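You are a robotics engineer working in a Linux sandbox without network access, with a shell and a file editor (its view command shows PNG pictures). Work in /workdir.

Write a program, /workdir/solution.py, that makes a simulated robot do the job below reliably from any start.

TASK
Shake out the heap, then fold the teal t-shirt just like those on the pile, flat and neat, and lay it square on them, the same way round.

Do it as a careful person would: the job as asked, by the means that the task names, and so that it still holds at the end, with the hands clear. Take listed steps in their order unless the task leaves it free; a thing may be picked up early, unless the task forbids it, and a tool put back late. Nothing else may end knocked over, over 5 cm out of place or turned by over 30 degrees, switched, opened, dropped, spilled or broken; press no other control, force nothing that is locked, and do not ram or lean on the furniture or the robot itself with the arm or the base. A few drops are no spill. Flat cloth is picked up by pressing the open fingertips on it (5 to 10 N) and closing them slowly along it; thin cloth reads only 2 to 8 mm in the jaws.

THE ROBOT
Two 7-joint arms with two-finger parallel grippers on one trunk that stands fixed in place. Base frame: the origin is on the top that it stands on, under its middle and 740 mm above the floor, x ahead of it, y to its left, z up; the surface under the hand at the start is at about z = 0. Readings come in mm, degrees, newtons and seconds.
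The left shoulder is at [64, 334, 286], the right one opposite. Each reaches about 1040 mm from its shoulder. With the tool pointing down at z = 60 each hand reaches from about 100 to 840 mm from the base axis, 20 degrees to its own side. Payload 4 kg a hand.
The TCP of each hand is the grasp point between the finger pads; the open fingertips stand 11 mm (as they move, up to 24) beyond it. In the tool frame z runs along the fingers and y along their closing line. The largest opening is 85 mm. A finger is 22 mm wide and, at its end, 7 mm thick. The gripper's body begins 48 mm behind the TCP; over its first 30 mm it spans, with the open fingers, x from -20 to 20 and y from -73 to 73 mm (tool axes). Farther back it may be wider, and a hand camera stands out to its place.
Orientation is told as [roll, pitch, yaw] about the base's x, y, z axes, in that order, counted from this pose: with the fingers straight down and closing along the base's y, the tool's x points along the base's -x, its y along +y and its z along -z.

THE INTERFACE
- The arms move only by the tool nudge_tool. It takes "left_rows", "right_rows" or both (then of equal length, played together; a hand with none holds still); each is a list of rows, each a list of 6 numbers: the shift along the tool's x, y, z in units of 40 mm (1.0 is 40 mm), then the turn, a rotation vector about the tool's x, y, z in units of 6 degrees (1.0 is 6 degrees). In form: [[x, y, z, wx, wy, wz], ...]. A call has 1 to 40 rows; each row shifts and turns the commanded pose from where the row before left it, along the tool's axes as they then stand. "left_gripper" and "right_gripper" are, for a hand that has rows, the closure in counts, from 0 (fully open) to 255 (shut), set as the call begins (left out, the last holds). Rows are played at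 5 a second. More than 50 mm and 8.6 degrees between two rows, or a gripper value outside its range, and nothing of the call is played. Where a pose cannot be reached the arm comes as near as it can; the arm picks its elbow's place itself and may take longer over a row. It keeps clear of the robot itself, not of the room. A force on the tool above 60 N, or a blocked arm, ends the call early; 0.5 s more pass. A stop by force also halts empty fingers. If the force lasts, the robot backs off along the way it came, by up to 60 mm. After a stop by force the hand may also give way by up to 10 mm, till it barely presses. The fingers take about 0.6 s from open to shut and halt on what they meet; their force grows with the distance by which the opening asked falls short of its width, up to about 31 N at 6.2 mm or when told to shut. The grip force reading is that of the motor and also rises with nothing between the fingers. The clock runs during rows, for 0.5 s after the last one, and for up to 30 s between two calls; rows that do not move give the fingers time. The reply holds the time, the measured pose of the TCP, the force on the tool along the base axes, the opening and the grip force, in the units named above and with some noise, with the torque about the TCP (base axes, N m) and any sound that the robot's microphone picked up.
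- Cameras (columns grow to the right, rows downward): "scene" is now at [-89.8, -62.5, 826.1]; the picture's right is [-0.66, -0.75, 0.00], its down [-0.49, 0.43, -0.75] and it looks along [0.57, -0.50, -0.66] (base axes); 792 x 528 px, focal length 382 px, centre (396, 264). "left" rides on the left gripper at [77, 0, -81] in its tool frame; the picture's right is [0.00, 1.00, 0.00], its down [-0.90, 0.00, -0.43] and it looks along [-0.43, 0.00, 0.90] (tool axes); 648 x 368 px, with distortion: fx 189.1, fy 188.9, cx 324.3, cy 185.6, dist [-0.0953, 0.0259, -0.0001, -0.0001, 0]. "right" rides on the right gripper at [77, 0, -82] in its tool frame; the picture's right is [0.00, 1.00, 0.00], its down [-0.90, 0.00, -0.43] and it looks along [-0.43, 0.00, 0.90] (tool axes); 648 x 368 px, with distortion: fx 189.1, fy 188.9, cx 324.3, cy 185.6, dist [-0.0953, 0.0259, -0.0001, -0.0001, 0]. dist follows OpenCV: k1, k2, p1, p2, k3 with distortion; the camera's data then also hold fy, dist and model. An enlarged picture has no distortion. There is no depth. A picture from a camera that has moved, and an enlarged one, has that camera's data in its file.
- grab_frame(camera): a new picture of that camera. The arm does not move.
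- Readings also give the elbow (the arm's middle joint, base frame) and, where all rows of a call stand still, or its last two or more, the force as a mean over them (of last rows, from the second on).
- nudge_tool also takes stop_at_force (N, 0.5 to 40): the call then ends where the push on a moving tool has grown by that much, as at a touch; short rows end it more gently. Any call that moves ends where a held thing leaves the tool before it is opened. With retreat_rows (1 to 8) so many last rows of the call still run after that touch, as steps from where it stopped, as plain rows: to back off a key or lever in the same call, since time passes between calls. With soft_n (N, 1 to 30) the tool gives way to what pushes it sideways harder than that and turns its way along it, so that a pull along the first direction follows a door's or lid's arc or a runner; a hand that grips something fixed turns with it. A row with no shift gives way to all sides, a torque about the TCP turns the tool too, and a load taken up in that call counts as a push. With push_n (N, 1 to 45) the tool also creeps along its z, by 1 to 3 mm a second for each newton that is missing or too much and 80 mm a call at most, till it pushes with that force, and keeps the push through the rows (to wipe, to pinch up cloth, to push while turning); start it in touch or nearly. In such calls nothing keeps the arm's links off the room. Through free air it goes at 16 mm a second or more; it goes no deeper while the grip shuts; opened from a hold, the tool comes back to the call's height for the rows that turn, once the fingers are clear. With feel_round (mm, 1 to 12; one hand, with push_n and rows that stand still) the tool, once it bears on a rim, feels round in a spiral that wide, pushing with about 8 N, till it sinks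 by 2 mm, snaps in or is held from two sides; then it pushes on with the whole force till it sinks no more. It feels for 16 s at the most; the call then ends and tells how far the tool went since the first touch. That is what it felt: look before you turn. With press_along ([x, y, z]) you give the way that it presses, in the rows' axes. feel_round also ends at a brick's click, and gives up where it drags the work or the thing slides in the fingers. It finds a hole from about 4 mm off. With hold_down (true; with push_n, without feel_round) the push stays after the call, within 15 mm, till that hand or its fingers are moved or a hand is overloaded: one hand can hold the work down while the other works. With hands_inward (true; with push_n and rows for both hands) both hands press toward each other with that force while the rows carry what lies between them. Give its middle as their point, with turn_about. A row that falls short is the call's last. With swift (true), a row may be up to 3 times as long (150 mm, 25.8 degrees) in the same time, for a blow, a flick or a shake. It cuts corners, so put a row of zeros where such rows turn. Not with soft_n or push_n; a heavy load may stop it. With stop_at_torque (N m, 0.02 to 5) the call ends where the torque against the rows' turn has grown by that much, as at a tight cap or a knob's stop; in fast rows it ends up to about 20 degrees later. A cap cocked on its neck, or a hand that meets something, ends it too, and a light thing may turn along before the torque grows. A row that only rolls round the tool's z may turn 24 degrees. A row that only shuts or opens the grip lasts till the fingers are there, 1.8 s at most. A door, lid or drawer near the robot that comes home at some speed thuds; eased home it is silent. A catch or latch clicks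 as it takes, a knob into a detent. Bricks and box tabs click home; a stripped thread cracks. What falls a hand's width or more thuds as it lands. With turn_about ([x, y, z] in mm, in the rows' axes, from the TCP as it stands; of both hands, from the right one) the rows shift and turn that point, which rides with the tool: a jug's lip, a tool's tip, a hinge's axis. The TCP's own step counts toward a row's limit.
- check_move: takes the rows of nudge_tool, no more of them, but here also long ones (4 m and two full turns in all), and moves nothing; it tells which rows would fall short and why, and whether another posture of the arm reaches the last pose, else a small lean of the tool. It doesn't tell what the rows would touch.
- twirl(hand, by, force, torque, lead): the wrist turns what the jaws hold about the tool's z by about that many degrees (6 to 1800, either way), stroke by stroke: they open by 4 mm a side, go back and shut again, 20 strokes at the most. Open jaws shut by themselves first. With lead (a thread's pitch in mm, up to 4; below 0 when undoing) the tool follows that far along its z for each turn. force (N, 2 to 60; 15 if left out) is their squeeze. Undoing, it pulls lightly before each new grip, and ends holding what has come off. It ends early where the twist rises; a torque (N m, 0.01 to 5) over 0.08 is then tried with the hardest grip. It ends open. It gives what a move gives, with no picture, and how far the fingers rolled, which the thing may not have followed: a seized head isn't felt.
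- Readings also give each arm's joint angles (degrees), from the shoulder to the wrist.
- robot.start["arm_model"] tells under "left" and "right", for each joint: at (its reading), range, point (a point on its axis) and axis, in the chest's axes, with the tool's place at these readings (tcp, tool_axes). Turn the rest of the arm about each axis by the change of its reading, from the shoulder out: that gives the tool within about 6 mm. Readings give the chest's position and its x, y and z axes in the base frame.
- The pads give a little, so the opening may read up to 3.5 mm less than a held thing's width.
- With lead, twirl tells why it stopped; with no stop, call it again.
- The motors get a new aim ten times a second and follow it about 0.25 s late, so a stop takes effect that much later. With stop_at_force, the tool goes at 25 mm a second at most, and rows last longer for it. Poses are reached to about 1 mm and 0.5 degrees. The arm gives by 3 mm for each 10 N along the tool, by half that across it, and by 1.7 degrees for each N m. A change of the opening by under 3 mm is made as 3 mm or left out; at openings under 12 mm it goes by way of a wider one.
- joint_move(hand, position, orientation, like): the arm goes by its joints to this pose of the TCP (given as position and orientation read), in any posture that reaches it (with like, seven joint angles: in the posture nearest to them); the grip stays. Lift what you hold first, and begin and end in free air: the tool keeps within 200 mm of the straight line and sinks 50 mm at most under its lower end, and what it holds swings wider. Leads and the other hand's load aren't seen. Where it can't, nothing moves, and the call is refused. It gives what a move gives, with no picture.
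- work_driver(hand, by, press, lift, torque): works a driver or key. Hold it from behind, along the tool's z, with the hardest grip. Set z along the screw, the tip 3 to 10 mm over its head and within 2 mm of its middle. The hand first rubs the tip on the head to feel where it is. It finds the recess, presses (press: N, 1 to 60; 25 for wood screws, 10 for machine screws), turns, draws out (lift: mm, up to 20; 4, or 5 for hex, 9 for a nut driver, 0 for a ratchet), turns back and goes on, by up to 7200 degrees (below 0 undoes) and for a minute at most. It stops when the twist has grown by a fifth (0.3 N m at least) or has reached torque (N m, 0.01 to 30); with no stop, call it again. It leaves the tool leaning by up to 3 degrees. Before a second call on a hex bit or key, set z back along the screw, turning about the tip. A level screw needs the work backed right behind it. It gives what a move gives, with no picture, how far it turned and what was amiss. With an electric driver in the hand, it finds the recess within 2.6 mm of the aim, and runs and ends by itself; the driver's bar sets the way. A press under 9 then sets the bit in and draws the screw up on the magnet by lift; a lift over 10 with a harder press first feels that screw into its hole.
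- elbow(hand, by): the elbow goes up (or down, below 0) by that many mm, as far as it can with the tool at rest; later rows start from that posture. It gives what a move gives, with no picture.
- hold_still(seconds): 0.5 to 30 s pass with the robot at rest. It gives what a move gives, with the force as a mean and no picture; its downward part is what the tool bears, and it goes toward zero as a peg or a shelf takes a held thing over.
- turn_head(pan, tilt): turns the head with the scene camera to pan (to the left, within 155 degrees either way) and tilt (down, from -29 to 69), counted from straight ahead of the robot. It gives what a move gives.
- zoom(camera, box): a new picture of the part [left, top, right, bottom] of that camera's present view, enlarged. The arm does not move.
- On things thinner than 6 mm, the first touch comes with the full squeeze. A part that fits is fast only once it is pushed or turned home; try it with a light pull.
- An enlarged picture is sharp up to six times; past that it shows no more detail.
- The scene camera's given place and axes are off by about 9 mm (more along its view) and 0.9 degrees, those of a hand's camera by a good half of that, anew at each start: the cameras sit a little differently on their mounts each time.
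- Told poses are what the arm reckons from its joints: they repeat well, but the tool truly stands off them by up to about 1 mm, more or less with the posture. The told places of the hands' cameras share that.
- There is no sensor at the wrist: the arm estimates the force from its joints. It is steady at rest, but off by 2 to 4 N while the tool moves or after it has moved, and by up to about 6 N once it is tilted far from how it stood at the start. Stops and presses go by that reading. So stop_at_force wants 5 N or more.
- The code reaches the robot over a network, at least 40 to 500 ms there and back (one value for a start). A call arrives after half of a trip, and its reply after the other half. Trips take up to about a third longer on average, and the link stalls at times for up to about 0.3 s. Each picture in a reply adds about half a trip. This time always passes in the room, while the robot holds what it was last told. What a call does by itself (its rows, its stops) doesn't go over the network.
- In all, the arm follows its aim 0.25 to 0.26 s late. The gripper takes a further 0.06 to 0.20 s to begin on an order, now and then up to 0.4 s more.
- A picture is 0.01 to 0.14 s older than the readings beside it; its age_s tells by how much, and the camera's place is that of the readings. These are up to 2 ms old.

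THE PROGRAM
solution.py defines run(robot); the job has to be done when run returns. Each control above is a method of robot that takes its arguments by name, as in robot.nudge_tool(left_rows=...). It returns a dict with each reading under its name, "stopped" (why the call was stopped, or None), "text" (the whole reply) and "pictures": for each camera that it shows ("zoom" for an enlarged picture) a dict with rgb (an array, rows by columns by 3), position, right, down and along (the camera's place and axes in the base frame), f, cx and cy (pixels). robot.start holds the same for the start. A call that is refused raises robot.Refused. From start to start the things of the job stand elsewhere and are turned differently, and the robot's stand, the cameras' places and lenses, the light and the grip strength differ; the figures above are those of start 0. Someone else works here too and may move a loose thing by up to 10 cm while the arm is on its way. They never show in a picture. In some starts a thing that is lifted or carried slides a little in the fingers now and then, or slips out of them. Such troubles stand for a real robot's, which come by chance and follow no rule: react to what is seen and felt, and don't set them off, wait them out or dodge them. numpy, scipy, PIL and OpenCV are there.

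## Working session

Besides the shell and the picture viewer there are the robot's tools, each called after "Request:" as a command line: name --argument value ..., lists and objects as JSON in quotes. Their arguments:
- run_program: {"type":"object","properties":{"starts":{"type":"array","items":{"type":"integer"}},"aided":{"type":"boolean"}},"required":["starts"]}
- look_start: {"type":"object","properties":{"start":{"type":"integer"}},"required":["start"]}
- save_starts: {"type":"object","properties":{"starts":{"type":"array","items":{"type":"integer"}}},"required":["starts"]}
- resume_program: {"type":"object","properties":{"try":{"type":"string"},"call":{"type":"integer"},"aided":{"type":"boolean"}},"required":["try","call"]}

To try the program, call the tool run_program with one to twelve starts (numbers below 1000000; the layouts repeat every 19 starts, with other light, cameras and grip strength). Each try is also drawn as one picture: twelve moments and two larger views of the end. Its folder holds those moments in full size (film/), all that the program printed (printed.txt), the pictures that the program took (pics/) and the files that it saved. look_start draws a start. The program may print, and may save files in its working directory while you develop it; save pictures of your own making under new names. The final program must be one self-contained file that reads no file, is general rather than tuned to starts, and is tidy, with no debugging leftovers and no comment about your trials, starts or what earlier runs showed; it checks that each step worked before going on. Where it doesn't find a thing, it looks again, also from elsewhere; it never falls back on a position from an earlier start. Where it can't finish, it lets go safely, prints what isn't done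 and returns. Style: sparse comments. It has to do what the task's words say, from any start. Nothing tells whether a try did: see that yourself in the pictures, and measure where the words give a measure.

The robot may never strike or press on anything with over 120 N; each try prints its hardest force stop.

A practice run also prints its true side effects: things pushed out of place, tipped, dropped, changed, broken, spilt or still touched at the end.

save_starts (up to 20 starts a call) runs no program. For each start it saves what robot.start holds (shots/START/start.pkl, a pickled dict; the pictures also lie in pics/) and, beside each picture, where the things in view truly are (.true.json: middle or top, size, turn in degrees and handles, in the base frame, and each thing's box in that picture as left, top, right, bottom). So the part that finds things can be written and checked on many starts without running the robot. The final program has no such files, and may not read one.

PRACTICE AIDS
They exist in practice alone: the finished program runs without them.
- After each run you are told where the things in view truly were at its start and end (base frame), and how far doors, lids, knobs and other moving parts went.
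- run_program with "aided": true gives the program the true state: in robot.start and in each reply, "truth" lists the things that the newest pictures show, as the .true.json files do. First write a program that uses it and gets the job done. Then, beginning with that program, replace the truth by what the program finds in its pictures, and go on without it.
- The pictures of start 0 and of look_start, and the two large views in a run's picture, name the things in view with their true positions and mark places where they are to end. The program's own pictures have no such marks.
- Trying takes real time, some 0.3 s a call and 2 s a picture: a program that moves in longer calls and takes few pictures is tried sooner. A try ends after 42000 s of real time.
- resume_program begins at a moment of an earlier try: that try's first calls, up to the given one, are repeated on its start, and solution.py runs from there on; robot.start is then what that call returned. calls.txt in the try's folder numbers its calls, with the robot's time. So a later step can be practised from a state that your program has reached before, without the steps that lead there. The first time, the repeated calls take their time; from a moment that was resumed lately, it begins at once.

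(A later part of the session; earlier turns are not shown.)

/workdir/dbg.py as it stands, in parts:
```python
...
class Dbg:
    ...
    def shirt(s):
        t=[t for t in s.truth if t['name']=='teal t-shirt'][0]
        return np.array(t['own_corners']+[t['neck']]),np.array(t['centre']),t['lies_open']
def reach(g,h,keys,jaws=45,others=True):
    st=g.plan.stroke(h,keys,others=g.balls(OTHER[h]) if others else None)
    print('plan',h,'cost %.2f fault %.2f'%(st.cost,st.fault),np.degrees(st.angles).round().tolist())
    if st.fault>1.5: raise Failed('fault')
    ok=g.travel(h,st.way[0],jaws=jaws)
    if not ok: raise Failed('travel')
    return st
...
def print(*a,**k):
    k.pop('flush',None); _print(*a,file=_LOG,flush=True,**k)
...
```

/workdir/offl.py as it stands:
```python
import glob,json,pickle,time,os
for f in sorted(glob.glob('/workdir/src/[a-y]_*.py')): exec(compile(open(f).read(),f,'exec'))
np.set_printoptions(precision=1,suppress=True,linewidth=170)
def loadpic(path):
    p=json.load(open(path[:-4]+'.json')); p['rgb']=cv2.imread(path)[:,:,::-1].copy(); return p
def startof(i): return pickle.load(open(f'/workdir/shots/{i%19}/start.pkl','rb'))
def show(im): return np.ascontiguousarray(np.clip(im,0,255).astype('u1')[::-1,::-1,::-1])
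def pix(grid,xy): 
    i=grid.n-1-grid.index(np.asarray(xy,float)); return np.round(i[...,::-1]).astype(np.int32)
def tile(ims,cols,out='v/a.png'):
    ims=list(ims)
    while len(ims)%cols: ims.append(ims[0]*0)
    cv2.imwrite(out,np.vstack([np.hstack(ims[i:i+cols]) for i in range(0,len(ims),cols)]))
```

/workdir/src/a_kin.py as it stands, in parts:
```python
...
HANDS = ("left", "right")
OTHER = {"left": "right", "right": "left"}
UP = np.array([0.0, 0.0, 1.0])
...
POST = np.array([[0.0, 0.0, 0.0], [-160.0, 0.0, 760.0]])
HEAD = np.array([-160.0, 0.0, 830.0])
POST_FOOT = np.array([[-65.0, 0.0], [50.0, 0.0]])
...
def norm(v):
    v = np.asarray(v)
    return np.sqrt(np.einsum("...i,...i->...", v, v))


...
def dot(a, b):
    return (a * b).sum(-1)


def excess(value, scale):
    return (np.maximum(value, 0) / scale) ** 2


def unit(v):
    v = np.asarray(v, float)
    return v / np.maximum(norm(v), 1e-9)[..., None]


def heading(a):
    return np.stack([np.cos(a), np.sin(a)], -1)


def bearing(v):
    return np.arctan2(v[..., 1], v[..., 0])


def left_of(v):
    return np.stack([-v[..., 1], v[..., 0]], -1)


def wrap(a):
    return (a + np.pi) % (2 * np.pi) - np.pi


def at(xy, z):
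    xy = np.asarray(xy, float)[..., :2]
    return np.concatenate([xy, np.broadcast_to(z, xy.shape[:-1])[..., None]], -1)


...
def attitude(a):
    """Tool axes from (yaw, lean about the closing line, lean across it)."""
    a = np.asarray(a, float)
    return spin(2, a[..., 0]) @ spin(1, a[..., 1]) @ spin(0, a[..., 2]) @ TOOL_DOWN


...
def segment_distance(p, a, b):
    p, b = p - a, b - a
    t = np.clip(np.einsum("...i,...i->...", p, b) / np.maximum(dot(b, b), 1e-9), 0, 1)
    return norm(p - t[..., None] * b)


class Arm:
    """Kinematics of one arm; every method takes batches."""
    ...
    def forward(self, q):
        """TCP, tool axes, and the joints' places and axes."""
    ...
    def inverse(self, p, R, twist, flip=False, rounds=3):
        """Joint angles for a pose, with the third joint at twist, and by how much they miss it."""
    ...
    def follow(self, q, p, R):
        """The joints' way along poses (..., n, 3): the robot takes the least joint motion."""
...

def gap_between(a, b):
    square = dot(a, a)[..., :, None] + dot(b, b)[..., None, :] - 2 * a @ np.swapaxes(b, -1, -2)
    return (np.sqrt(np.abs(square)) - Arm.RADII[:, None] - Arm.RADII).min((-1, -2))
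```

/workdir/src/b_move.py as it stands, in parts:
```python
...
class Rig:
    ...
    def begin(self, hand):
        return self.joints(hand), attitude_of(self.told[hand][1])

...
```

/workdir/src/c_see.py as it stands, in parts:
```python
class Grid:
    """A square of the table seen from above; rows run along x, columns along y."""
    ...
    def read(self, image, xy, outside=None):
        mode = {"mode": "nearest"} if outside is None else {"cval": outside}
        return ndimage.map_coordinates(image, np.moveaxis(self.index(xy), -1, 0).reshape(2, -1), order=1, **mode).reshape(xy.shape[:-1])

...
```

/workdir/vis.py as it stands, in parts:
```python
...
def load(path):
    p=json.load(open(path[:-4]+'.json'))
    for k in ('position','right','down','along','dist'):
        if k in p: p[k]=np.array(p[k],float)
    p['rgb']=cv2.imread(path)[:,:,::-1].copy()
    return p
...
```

View /workdir/v/a.png

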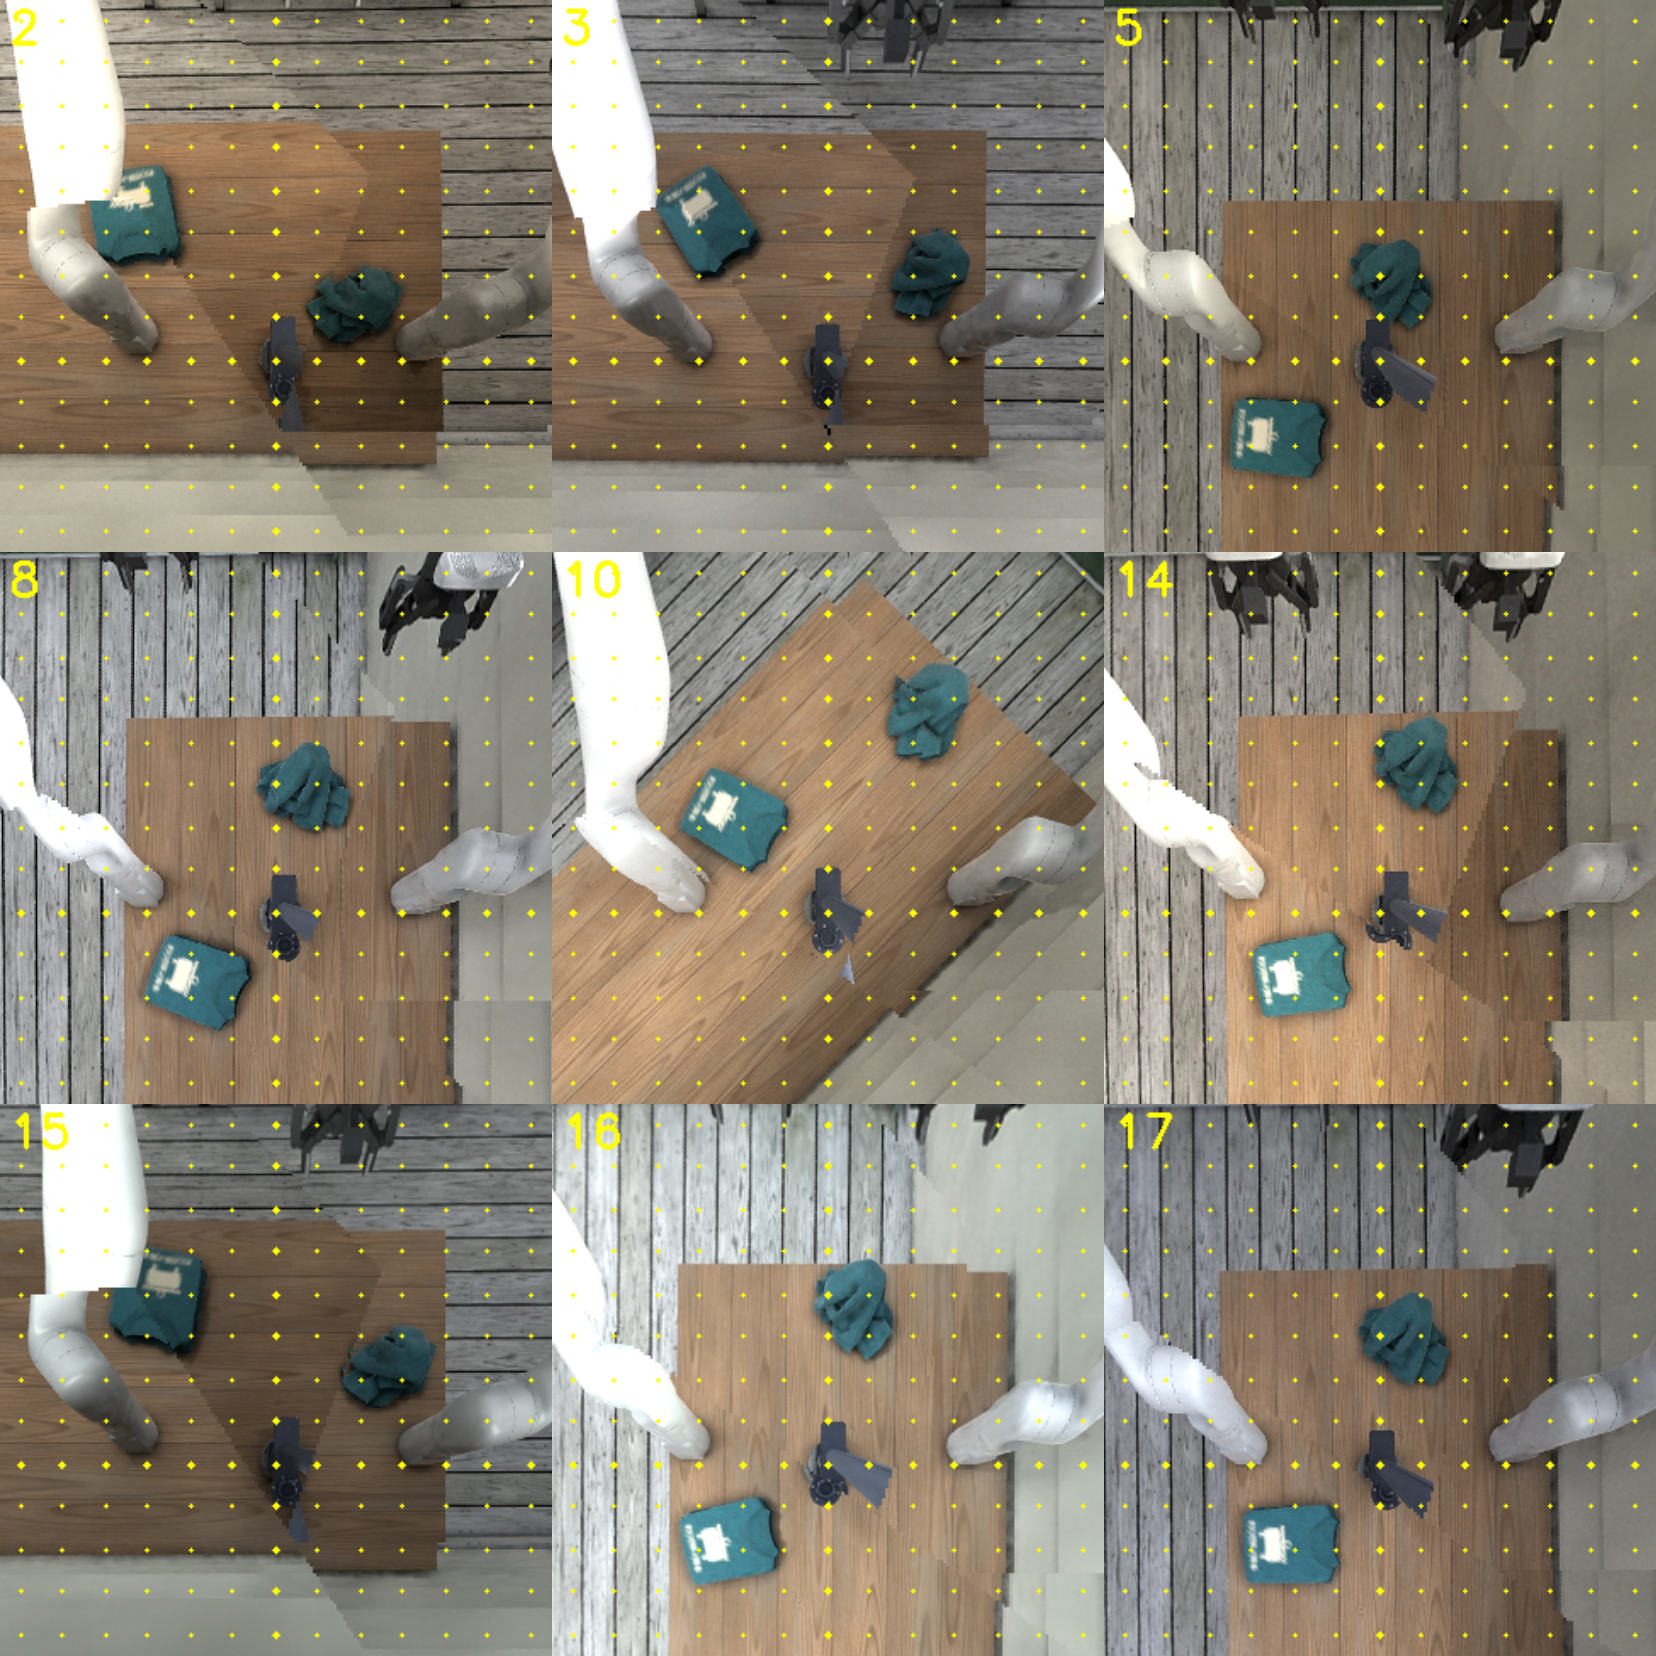

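```bash
cd /workdir && cp src/*.py old/ && cp dbg.py old/ && rm src/b_move.py && cat > src/b_plan.py <<'E'


class Frame:
    """A place and a direction u on the table (or a batch of them); v runs to the left of u."""

    def __init__(self, origin, angle):
        self.origin, self.angle = np.asarray(origin, float), np.asarray(angle, float)

    def __getitem__(self, i):
        return Frame(self.origin[i], self.angle[i])

    def world(self, u, v):
        d = heading(self.angle)
        return self.origin + np.asarray(u)[..., None] * d + np.asarray(v)[..., None] * left_of(d)

    def local(self, xy):
        d, offset = heading(self.angle), xy[..., :2] - self.origin
        return np.stack([dot(offset, d), dot(offset, left_of(d))], -1)

    def moved(self, u=0.0, v=0.0, turn=0.0):
        return Frame(self.world(u, v), self.angle + turn)

    def key(self, u, v, z, turn=0.0, play=None):
        return Key(at(self.world(u, v), z), self.angle + np.radians(turn), play)


class Stack(Frame):
    """A folded shirt or a pile: the origin is the middle of the collar end, u points away from the fold."""

    def __init__(self, origin, angle, length, width, height):
        super().__init__(origin, angle)
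        self.length, self.width, self.height = length, width, height
        self.middle = self.world(-length / 2, 0)

    def distance(self, xy):
        d = np.abs(self.local(xy) + (self.length / 2, 0)) - (self.length / 2, self.width / 2)
        return norm(np.maximum(d, 0)) + np.minimum(d.max(-1), 0)


class Room:
    """The table top, the walls along it and the pile on it."""

    def __init__(self, middle, axes, half, walls):
        self.middle, self.axes, self.half, self.walls = middle, axes, half, walls
        self.pile = None

    def inside(self, xy):
        return (self.half - np.abs((xy[..., :2] - self.middle) @ self.axes.T)).min(-1)

    def from_wall(self, xy):
        d = np.full(xy.shape[:-1], 1e3)
        for normal, offset in self.walls:
            d = np.minimum(d, offset - xy[..., :2] @ normal)
        return d

    def from_pile(self, xy):
        return np.full(xy.shape[:-1], 1e3) if self.pile is None else self.pile.distance(xy)


FINGER_TIP = 24.0
FINGER_HALF = 11.0
PINCH, SET_DOWN, LOOSE = (10, 35, 14), (20, 50, 30), (45, 85, 60)


def tcp_for(tip, R):
    """TCP that puts the shut fingertips at tip, whose z is that of their lowest corner."""
    return tip - FINGER_TIP * R[..., 2] + FINGER_HALF * np.abs(R[..., 2, 0])[..., None] * UP


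def tip_of(p, R):
    return p + FINGER_TIP * R[..., 2] - FINGER_HALF * np.abs(R[..., 2, 0])[..., None] * UP


class Key:
    """A point of the fingertips' way, with the heading of the edge that they hold.

    play bounds the hand's turn, lean and roll there in degrees; without it the hand goes over from the keys around.
    """

    def __init__(self, tip, yaw, play=None):
        self.tip, self.yaw, self.play = np.asarray(tip, float), yaw, play


class Stroke:
    """Fingertip points with their attitudes, and the joints' way through them."""

    def __init__(self, tips, angles, way, cost, fault):
        self.tips, self.angles, self.way, self.cost, self.fault = tips, angles, way, cost, fault


def steps(counts):
    """Weights of the keys along a way with counts[i] even steps from key i to key i + 1."""
    s = np.concatenate([[0.0]] + [i + np.arange(1, n + 1) / n for i, n in enumerate(counts)])
    return np.maximum(1 - np.abs(s[:, None] - np.arange(len(counts) + 1)), 0)


def knot_weights(keys):
    """Share of each key with play in the attitude at every key, and those plays."""
    knots = [i for i, k in enumerate(keys) if k.play is not None]
    weights = np.array([np.interp(range(len(keys)), knots, e) for e in np.eye(len(knots))]).T
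    return weights, np.radians([keys[i].play for i in knots]), knots


class Search:
    """A population of attitudes for one hand's keys."""

    SIZE, ELITE = 120, 10

    def __init__(self, planner, hand, keys, counts, partner, begin):
        self.planner, self.hand, self.begin = planner, hand, begin
        self.tips, self.yaws = np.array([k.tip for k in keys]), np.unwrap([k.yaw for k in keys])
        self.steps = steps(counts)
        self.blend, self.play, knots = knot_weights(keys)
        self.best, rng = None, planner.rng
        guess = planner.easy_lean(hand, self.tips[knots], self.yaws[knots], partner if partner is None else partner[knots])
        spread = rng.uniform(0.05, 0.6, (self.SIZE, 1, 1))
        self.x = np.clip(guess / np.maximum(self.play, 1e-6), -1, 1) + spread * rng.normal(size=(self.SIZE,) + self.play.shape)
        self.twist, self.flips = rng.normal(0, 0.45, self.SIZE), rng.random((self.SIZE, 2)) < (0.5, 0.12)
        self.noise = 0.22

    def advance(self, others):
        arm, rng = self.planner.arms[self.hand], self.planner.rng
        self.x = self.x.clip(-1, 1)
        offsets = self.x * self.play
        if self.begin:
            q, first = self.begin
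            self.flips[:, 0] = abs(wrap(first[0] - self.yaws[0])) > np.pi / 2
        sign = np.where(self.flips[:, :1], -1.0, 1.0)
        if self.begin:
            offsets[:, 0] = wrap(first[0] - self.yaws[0] - np.pi * self.flips[0, 0]), first[1] * sign[0, 0], first[2] * sign[0, 0]
        angles = self.blend @ offsets
        angles = np.stack([angles[..., 0] + self.yaws + np.pi * self.flips[:, :1], sign * angles[..., 1], sign * angles[..., 2]], -1)
        R = attitude(self.steps @ angles)
        p = tcp_for(self.steps @ self.tips, R)
        q, short = (np.tile(q, (self.SIZE, 1)), np.zeros(self.SIZE)) if self.begin else arm.inverse(p[:, 0], R[:, 0], self.twist, self.flips[:, 1])
        way, miss = arm.follow(q, p, R)
        fault, tight = self.planner.judge(self.hand, way, miss, others)
        fault[:, 0] = 0 if self.begin else fault[:, 0] + np.maximum(short - 2, 0) / 4
        local = 6 * fault + 2 * (fault > 0) + tight + 0.2 * way[..., 2] ** 2 + 0.08 * way[..., 4] ** 2
        own = (self.x ** 2 * np.sqrt(self.play)).sum(-1) * 0.4
        cost = 0.5 * (local.max(-1) + local.mean(-1)) + own.mean(-1) + 0.05 * np.abs(np.diff(offsets, axis=1)).sum((-1, -2))
        order = np.argsort(cost)
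        i = order[0]
        self.best = Stroke(self.tips, angles[i], way[i], cost[i], fault[i].max())
        self.balls = arm.balls(way[i])
        share = self.steps @ self.blend
        near = local @ (share / share.sum(0)) + own + 0.1 * cost[:, None]
        pick = rng.choice(order[:self.ELITE], self.SIZE)
        pick[0] = i
        mixed = np.argsort(near, 0)[rng.integers(0, self.ELITE, near.shape), np.arange(near.shape[1])]
        parents = np.where(np.arange(self.SIZE)[:, None] % 2, mixed, pick[:, None])
        noise = self.noise * rng.uniform(0.2, 1.6, self.SIZE) * (np.arange(self.SIZE) > 0)
        self.x = self.x[parents, np.arange(near.shape[1])] + noise[:, None, None] * rng.normal(size=self.x.shape)
        self.twist = self.twist[pick] + noise * rng.normal(size=self.SIZE)
        self.flips = self.flips[pick] ^ (rng.random(self.flips.shape) < noise[:, None] * (0.8, 0.2))
        self.noise *= 0.85


class Plan(dict):
    """The strokes of the hands that take part."""

    @property
    def cost(self):
        return sum(s.cost for s in self.values())

    @property
    def fault(self):
        return max(s.fault for s in self.values())


class Planner:
    def __init__(self, start):
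        chest = np.array(start["chest position"], float)
        self.arms = {h: Arm(start["arm_model"][h], chest) for h in HANDS}
        self.room = None
        self.rng = np.random.default_rng(0)

    def from_robot(self, xy):
        """Distance on the table from the robot's three feet."""
        bases = [norm(xy[..., :2] - arm.shoulder[:2]) - 50 for arm in self.arms.values()]
        return np.min(bases + [segment_distance(xy[..., :2], *POST_FOOT) - 36], 0)

    def clearance(self, hand, balls):
        r = Arm.RADII
        free = [(segment_distance(balls, *POST) - r - 40).min(-1), (norm(balls[..., :7, :] - HEAD) - r[:7] - 130).min(-1)]
        for h, arm in self.arms.items():
            d = balls - arm.shoulder.astype(np.float32)
            d[..., 2] = np.maximum(d[..., 2], 0)
            free.append((norm(d) - r - 62)[..., 4 if h == hand else 0:].min(-1))
        free.append(gap_between(balls[..., 7:, :], balls[..., :3, :], r[7:], r[:3]))
        if self.room:
            floor = np.where(self.room.from_pile(balls) < r / 2, self.room.pile.height if self.room.pile else 0.0, 0.0)
            above = np.maximum(balls[..., 2] - floor, -self.room.inside(balls)) - r
            free += [above[..., :-1].min(-1), (self.room.from_wall(balls) - r - 12).min(-1)]
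        return np.min(free, 0)

    def judge(self, hand, way, miss, others=None):
        """Fault (0 where the arm can be) and discomfort along joint ways (..., n, 7)."""
        arm = self.arms[hand]
        balls = arm.balls(way)
        slack, free = arm.slack(way), self.clearance(hand, balls)
        if others is not None:
            free = np.minimum(free, gap_between(balls, others) - 6)
        straight = np.degrees(np.abs(way[..., 3]))
        jump = np.degrees(np.abs(np.diff(way, axis=-2, prepend=way[..., :1, :])).max(-1))
        fault = (np.maximum(1.5 - slack, 0) + np.maximum(-free, 0) / 4 + np.maximum(miss - 15, 0) / 4
                 + np.maximum(14 - straight, 0) / 2 + np.maximum(jump - 45, 0) / 4)
        return fault, np.minimum(excess(10 - slack, 10) + excess(25 - free, 25) + excess(32 - straight, 20), 4)

    def easy_lean(self, hand, tips, yaws, partner):
        """Turn, lean and roll that bring the wrist to where the arm is at ease."""
        offset = tips[:, :2] - self.arms[hand].shoulder[:2]
        r, height = norm(offset), tips[:, 2] + 334 - self.arms[hand].shoulder[2]
        lean = np.radians(np.arange(0, 91, 5))[:, None]
        fits = np.hypot(r - 334 * np.sin(lean), height - 334 * (1 - np.cos(lean))) < 670 + 40 * np.sin(lean)
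        inward = np.where(fits.any(0), np.sin(lean[fits.argmax(0), 0]), 1) - np.maximum(310 - r, 0) / 334
        shift = -inward[:, None] * unit(offset)
        if partner is not None:
            apart = tips[:, :2] - partner[:, :2]
            shift = shift + unit(apart) * np.maximum(230 - norm(apart), 0)[:, None] / 668
        d = heading(yaws)
        return np.arcsin(np.stack([0 * r, dot(shift, d), -dot(shift, left_of(d))], -1).clip(-1, 1))

    def solve(self, goals, begin=None, still=None, rounds=5):
        """Attitudes for the keys of one or both hands. begin: their joints and attitudes now; still: balls to keep off."""
        tips = {h: np.array([k.tip for k in keys]) for h, keys in goals.items()}
        turns = [np.abs(np.diff(np.unwrap([k.yaw for k in keys]))) * 170 for keys in goals.values()]
        counts = np.ceil(np.max([norm(np.diff(t, axis=0)) for t in tips.values()] + turns, 0) / 60).astype(int).clip(2)
        searches = {h: Search(self, h, keys, counts, tips.get(OTHER[h]), begin and begin[h]) for h, keys in goals.items()}
        for turn in range(2 * rounds):
            for h, search in searches.items():
                other = searches.get(OTHER[h])
                search.advance(other.balls if other and other.best else still)
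            plan = Plan({h: s.best for h, s in searches.items()})
            if (turn >= rounds - 1 and plan.fault == 0) or (turn >= 2 and plan.fault > 60 / turn):
                break
        return plan

    def strain(self, goals):
        """A quick guess at how hard batches of keys are to reach."""
        total, lines = 0.0, []
        for h, keys in goals.items():
            along = steps([2] * (len(keys) - 1))
            blend, play, _ = knot_weights(keys)
            play = np.degrees(along @ blend @ play)
            tips = along @ np.stack(np.broadcast_arrays(*[k.tip for k in keys]), -2)
            yaws = np.stack(np.broadcast_arrays(*[k.yaw for k in keys]), -1) @ along.T
            xy, shoulder = tips[..., :2], self.arms[h].shoulder[:2]
            r, way = norm(xy - shoulder), bearing(xy - shoulder)
            give = np.hypot(play[:, 1] * np.cos(way - yaws), play[:, 2] * np.sin(way - yaws))
            post = np.stack([-0.21 * (tips[..., 2] + 300), 0 * r], -1)
            cost = (excess(np.hypot(r, tips[..., 2] + 48) - 670, 50 + 3.5 * give) + excess(310 - r, 50 + 2.5 * give)
                    + excess(140 - segment_distance(xy, post, 0 * post), 40 + give) + excess(130 - segment_distance(post, shoulder, xy), 110)
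                    + excess(190 - norm(xy - self.arms[OTHER[h]].shoulder[:2]), 70) + excess(110 - self.room.from_wall(xy), 50)
                    + excess(np.degrees(np.abs(np.unwrap(way))) - 165, 25))
            total = total + cost.max(-1)
            lines.append((xy, shoulder, xy - 150 * unit(xy - shoulder)))
        if len(lines) == 2:
            apart = np.minimum(*[segment_distance(a[0], b[1], b[2]) for a, b in (lines, lines[::-1])])
            crossed = np.all([dot(left_of(a[0] - a[1]), b[0] - a[1]) * dot(left_of(a[0] - a[1]), b[1] - a[1]) < 0 for a, b in (lines, lines[::-1])], 0)
            total = total + excess(170 - np.where(crossed, -apart, apart), 110).max(-1)
        return total

    def route(self, hand, q, goal, others, floor):
        """Fault and tool poses of a way from joints q to those of goal through free air."""
        arm, best = self.arms[hand], None
        ends = arm.forward(np.stack([q, goal]))[0]
        s = np.linspace(0, 1, 41)[:, None]
        via = ((q + goal) / 2)[None]
        for size, spread in ((1, 0.0), (60, 0.35), (120, 0.8), (80, 0.3), (80, 0.2)):
            via = via + self.rng.normal(0, spread, (size, 7)) * (1, 0.7, 0.6, 0.8, 0.6, 0.8, 0.5)
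            via = np.clip(via, arm.low + 0.1, arm.high - 0.1)
            joints = q + s * (goal - q) + np.sin(np.pi * s) ** 0.7 * (via - (q + goal) / 2)[:, None]
            p, R = arm.forward(joints)[:2]
            way, miss = arm.follow(joints[:, 0], p, R)
            fault, tight = (c[:, 3:].max(-1) for c in self.judge(hand, way, miss, others))
            lowest = np.minimum(floor, np.min([e[2] + 0.7 * norm(p - e) for e in ends], 0) - 3)
            fault = fault + np.maximum(lowest - p[..., 2], 0).max(-1) / 4
            cost = 10 * fault + 3 * (fault > 0) + tight + 0.3 * norm(np.diff(way, axis=1)).sum(-1) + 0.5 * norm(way[:, -1] - goal)
            i = cost.argmin()
            if best is None or cost[i] < best[0]:
                best = cost[i], fault[i], p[i], R[i], via[i:i + 1]
            via = best[4]
            if best[1] == 0 and (tight[i] < 1 or size > 60):
                break
        return best[1:4]
E
python3 - <<'E'
s=open('/workdir/src/a_kin.py').read()
s=s.replace('''def gap_between(a, b):
    square = dot(a, a)[..., :, None] + dot(b, b)[..., None, :] - 2 * a @ np.swapaxes(b, -1, -2)
    return (np.sqrt(np.abs(square)) - Arm.RADII[:, None] - Arm.RADII).min((-1, -2))''','''def gap_between(a, b, radii_a=Arm.RADII, radii_b=Arm.RADII):
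    square = dot(a, a)[..., :, None] + dot(b, b)[..., None, :] - 2 * a @ np.swapaxes(b, -1, -2)
    return (np.sqrt(np.abs(square)) - radii_a[:, None] - radii_b).min((-1, -2))''')
open('/workdir/src/a_kin.py','w').write(s)
import pickle,json,glob,numpy as np
P={2:(348,332,-175),3:(332,282,-152),5:(-179,240,-93),8:(-162,186,-108),10:(219,219,-120),14:(-146,184,-83),15:(393,273,170),16:(-179,235,-80),17:(-186,212,-88)}
H={}
for i in range(19):
    for f in glob.glob(f'/workdir/shots/{i}/pics/*true.json'):
        for t in json.load(open(f))['things']:
            if 'folded' in t['name'] and t['centre'][2]>20: P[i]=(t['centre'][0],t['centre'][1],t['yaw']+90)
            elif t['name']=='teal t-shirt': H[i]=t['centre']
print(P,H)
pickle.dump((P,H),open('/workdir/piles.pkl','wb'))
E
```

```text
{2: (348, 332, -175), 3: (332, 282, -152), 5: (-179, 240, -93), 8: (-162, 186, -108), 10: (219, 219, -120), 14: (-146, 184, -83), 15: (393, 273, 170), 16: (-179, 235, -80), 17: (-186, 212, -88), 0: (420.0, 12.0, 249.0), 1: (207.0, -36.0, 224.0), 4: (392.0, -25.0, 149.0), 6: (246.0, 3.0, 214.0), 7: (364.0, 169.0, 216.0), 9: (366.0, -37.0, 150.0), 11: (255.0, -22.0, 204.0), 12: (371.0, -113.0, 158.0), 13: (395.0, -2.0, 221.0), 18: (362.0, 158.0, 179.0)} {0: [622.0, -431.0, 32.0], 1: [365.0, -442.0, 32.0], 2: [146.0, -190.0, 32.0], 3: [219.0, -258.0, 32.0], 4: [133.0, -587.0, 32.0], 5: [196.0, -38.0, 32.0], 6: [523.0, -578.0, 32.0], 7: [531.0, -341.0, 32.0], 8: [308.0, -54.0, 32.0], 9: [211.0, -502.0, 32.0], 10: [485.0, -241.0, 32.0], 11: [499.0, -453.0, 32.0], 12: [199.0, -473.0, 32.0], 13: [609.0, -430.0, 32.0], 14: [359.0, -60.0, 32.0], 15: [245.0, -266.0, 32.0], 16: [379.0, -56.0, 32.0], 17: [315.0, -63.0, 32.0], 18: [267.0, -311.0, 32.0]}
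```

```bash
cd /workdir && cat > src/d_moves.py <<'E'


LENGTH, WIDTH, SLEEVE = 415.0, 308.0, np.array([335.0, 235.0])
PAIRS = (HANDS, HANDS[::-1])
CARRY = (10, 55, 28)


def both(pair, keys):
    """Goals from keys(side): the pair's first hand works on the side v > 0."""
    return {hand: keys(side) for hand, side in zip(pair, (1, -1))}


def above(key, rise=100.0):
    return Key(key.tip + rise * UP, key.yaw)


def taking(key):
    return [above(key), key]


def leaving(key):
    return [key, above(key)]


def folding(start, end, yaw, height, rise=0.8):
    """Keys that take an edge at start and turn it over to end."""
    keys = []
    for t, play in zip(np.linspace(0, np.pi, 7), (PINCH, None, None, CARRY, None, None, PINCH)):
        z = rise * norm(end - start) / 2 * np.sin(t) + height * t / np.pi
        keys.append(Key(at(start + (end - start) * (1 - np.cos(t)) / 2, z), yaw, play))
    return [above(keys[0])] + keys + [above(keys[-1])]


def hem_laying(site, side):
    v = side * (WIDTH / 2 - 15)
    return [site.key(500, v, 420, 90, LOOSE), site.key(270, v, 210, 90, LOOSE), site.key(80, v, 45, 90)] + leaving(site.key(12, v, 8, 90, SET_DOWN))


def picking_up(packet, side):
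    v = side * 72
    return taking(packet.key(-12, v, 0, 90, PINCH)) + [packet.key(-45, v, 120, 90), packet.key(-190, v, 270, 90, LOOSE)]


def putting_down(goal, height, side):
    v = -side * 72
    return [goal.key(-270, v, height + 250, -90, LOOSE), goal.key(-170, v, height + 170, -90), goal.key(-60, v, height + 80, -90)] + leaving(goal.key(-10, v, height + 20, -90, SET_DOWN))
E
cat >> offl.py <<'E'
def layout(i):
    i%=19
    P=Planner(startof(i)); P.room=Room(*pickle.load(open('/workdir/rooms.pkl','rb'))[i])
    x,y,a=pickle.load(open('/workdir/piles.pkl','rb'))[0][i]; a=np.radians(a)
    P.room.pile=Stack(np.array([x,y])+114.5*heading(a),a,229,189,42)
    return P
E
cat > t6.py <<'E'
from offl import *
for i in range(19):
    P=layout(i); out=[]
    for pair in PAIRS:
        G=both(pair,lambda s:putting_down(P.room.pile,42,s))
        t=time.time(); pl=P.solve(G)
        out.append('%s strain %5.1f cost %6.1f fault %5.1f %.1fs'%(pair[0][0],P.strain(G),pl.cost,pl.fault,time.time()-t))
    print(i,out)
E
python3 t6.py
```

```text
0 ['l strain   0.2 cost    0.1 fault   0.0 0.2s', 'r strain   2.2 cost    0.1 fault   0.0 0.2s']
1 ['l strain   0.9 cost    0.1 fault   0.0 0.2s', 'r strain   2.9 cost    0.1 fault   0.0 0.2s']
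2 ['l strain   1.1 cost    0.1 fault   0.0 0.2s', 'r strain   6.8 cost    1.2 fault   0.0 0.2s']
3 ['l strain   1.5 cost    0.2 fault   0.0 0.2s', 'r strain   8.4 cost    0.6 fault   0.0 0.2s']
4 ['l strain   0.0 cost    0.1 fault   0.0 0.2s', 'r strain   5.0 cost    0.2 fault   0.0 0.2s']
5 ['l strain   7.7 cost    0.2 fault   0.0 0.2s', 'r strain   8.2 cost    0.4 fault   0.0 0.2s']
6 ['l strain   0.2 cost    0.1 fault   0.0 0.2s', 'r strain   3.7 cost    0.2 fault   0.0 0.2s']
7 ['l strain   0.4 cost    0.1 fault   0.0 0.2s', 'r strain   6.3 cost    0.2 fault   0.0 0.2s']
8 ['l strain   7.6 cost    0.4 fault   0.0 0.2s', 'r strain   2.9 cost    0.4 fault   0.0 0.2s']
9 ['l strain   0.0 cost    0.0 fault   0.0 0.2s', 'r strain   5.0 cost    0.2 fault   0.0 0.2s']
10 ['l strain   1.0 cost    0.3 fault   0.0 0.2s', 'r strain   5.8 cost    0.4 fault   0.0 0.2s']
11 ['l strain   0.3 cost    0.1 fault   0.0 0.2s', 'r strain   4.2 cost    0.3 fault   0.0 0.2s']
12 ['l strain   0.1 cost    0.0 fault   0.0 0.2s', 'r strain   6.5 cost    0.2 fault   0.0 0.2s']
13 ['l strain   0.0 cost    0.0 fault   0.0 0.2s', 'r strain   4.0 cost    0.2 fault   0.0 0.2s']
14 ['l strain   4.5 cost    0.4 fault   0.0 0.2s', 'r strain  11.8 cost    0.5 fault   0.0 0.2s']
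15 ['l strain   0.3 cost    0.0 fault   0.0 0.2s', 'r strain   5.5 cost    1.1 fault   0.0 0.2s']
16 ['l strain   8.8 cost    0.3 fault   0.0 0.2s', 'r strain   8.6 cost    0.3 fault   0.0 0.2s']
17 ['l strain   8.5 cost    0.4 fault   0.0 0.2s', 'r strain   8.9 cost    0.3 fault   0.0 0.2s']
18 ['l strain   0.4 cost    0.0 fault   0.0 0.2s', 'r strain   6.1 cost    0.4 fault   0.0 0.2s']
```

```bash
cd /workdir && cat >> offl.py <<'E'
def base_map(P,g):
    r=P.room
    im=np.zeros((g.n,g.n,3))+40
    im[r.inside(g.xy)>0]=(170,130,90); im[r.from_wall(g.xy)<0]=(120,120,120)
    im[P.from_robot(g.xy)<0]=(0,0,0); im[r.from_pile(g.xy)<0]=(0,120,130)
    if r.pile: im[norm(g.xy-r.pile.origin)<20]=(255,0,0)
    return show(im)
def draw_arms(im,g,P,qs):
    B=[(b,r,h) for h,q in qs.items() for b,r in zip(P.arms[h].balls(q),Arm.RADII)]
    for b,r,h in sorted(B,key=lambda t:t[0][2]):
        c=int(80+b[2]/4); col=(c,c//3,c//3) if h=='left' else (c//3,c//3,c)
        cv2.circle(im,tuple(pix(g,b[:2]).tolist()),int(r/g.cell),col,-1); cv2.circle(im,tuple(pix(g,b[:2]).tolist()),int(r/g.cell),(0,0,0),1)
    return im
E
cat > t6.py <<'E'
from offl import *
ims=[]; g=Grid((100,0),700,4.0)
for i,pair in ((2,PAIRS[1]),(14,PAIRS[0]),(14,PAIRS[1]),(16,PAIRS[0])):
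    P=layout(i)
    G=both(pair,lambda s:putting_down(P.room.pile,42,s))
    pl=P.solve(G); print(i,[np.degrees(s.angles).round().tolist() for s in pl.values()])
    for k in (0,3,-4,-3): ims.append(draw_arms(base_map(P,g),g,P,{h:s.way[k] for h,s in pl.items()}))
    print(gap_between(*[P.arms[h].balls(s.way) for h,s in pl.items()]))
tile(ims,4)
E
python3 t6.py
```

```text
2 [[[-95.0, 40.0, 26.0], [-92.0, 40.0, 20.0], [-89.0, 40.0, 14.0], [-86.0, 40.0, 8.0], [-86.0, 40.0, 8.0]], [[-258.0, -6.0, 1.0], [-258.0, -13.0, 10.0], [-258.0, -21.0, 19.0], [-258.0, -29.0, 28.0], [-258.0, -29.0, 28.0]]]
[24.  27.1 25.8 24.7 23.2 22.8 22.8 26.8 29.3 27.1 18.2]
14 [[[5.0, -2.0, 4.0], [6.0, -4.0, 1.0], [7.0, -6.0, -2.0], [7.0, -8.0, -5.0], [7.0, -8.0, -5.0]], [[-12.0, 21.0, 25.0], [-3.0, 27.0, 15.0], [7.0, 34.0, 4.0], [17.0, 40.0, -6.0], [17.0, 40.0, -6.0]]]
[33.7 28.9 26.5 33.1 49.2 62.  67.8 58.7 54.9 37.3 35. ]
14 [[[6.0, -35.0, 29.0], [9.0, -33.0, 18.0], [12.0, -31.0, 7.0], [15.0, -29.0, -4.0], [15.0, -29.0, -4.0]], [[7.0, -17.0, 13.0], [2.0, -18.0, 5.0], [-2.0, -19.0, -3.0], [-6.0, -20.0, -11.0], [-6.0, -20.0, -11.0]]]
[36.8 34.  31.7 29.6 28.2 27.3 26.9 28.3 32.  34.2 34.4]
16 [[[14.0, -6.0, 3.0], [13.0, -7.0, 1.0], [12.0, -8.0, -1.0], [12.0, -9.0, -3.0], [12.0, -9.0, -3.0]], [[5.0, 14.0, 40.0], [6.0, 14.0, 29.0], [8.0, 14.0, 19.0], [10.0, 14.0, 8.0], [10.0, 14.0, 8.0]]]
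[25.6 33.9 36.8 44.7 46.3 46.9 47.5 49.4 49.9 47.5 47.4]
```

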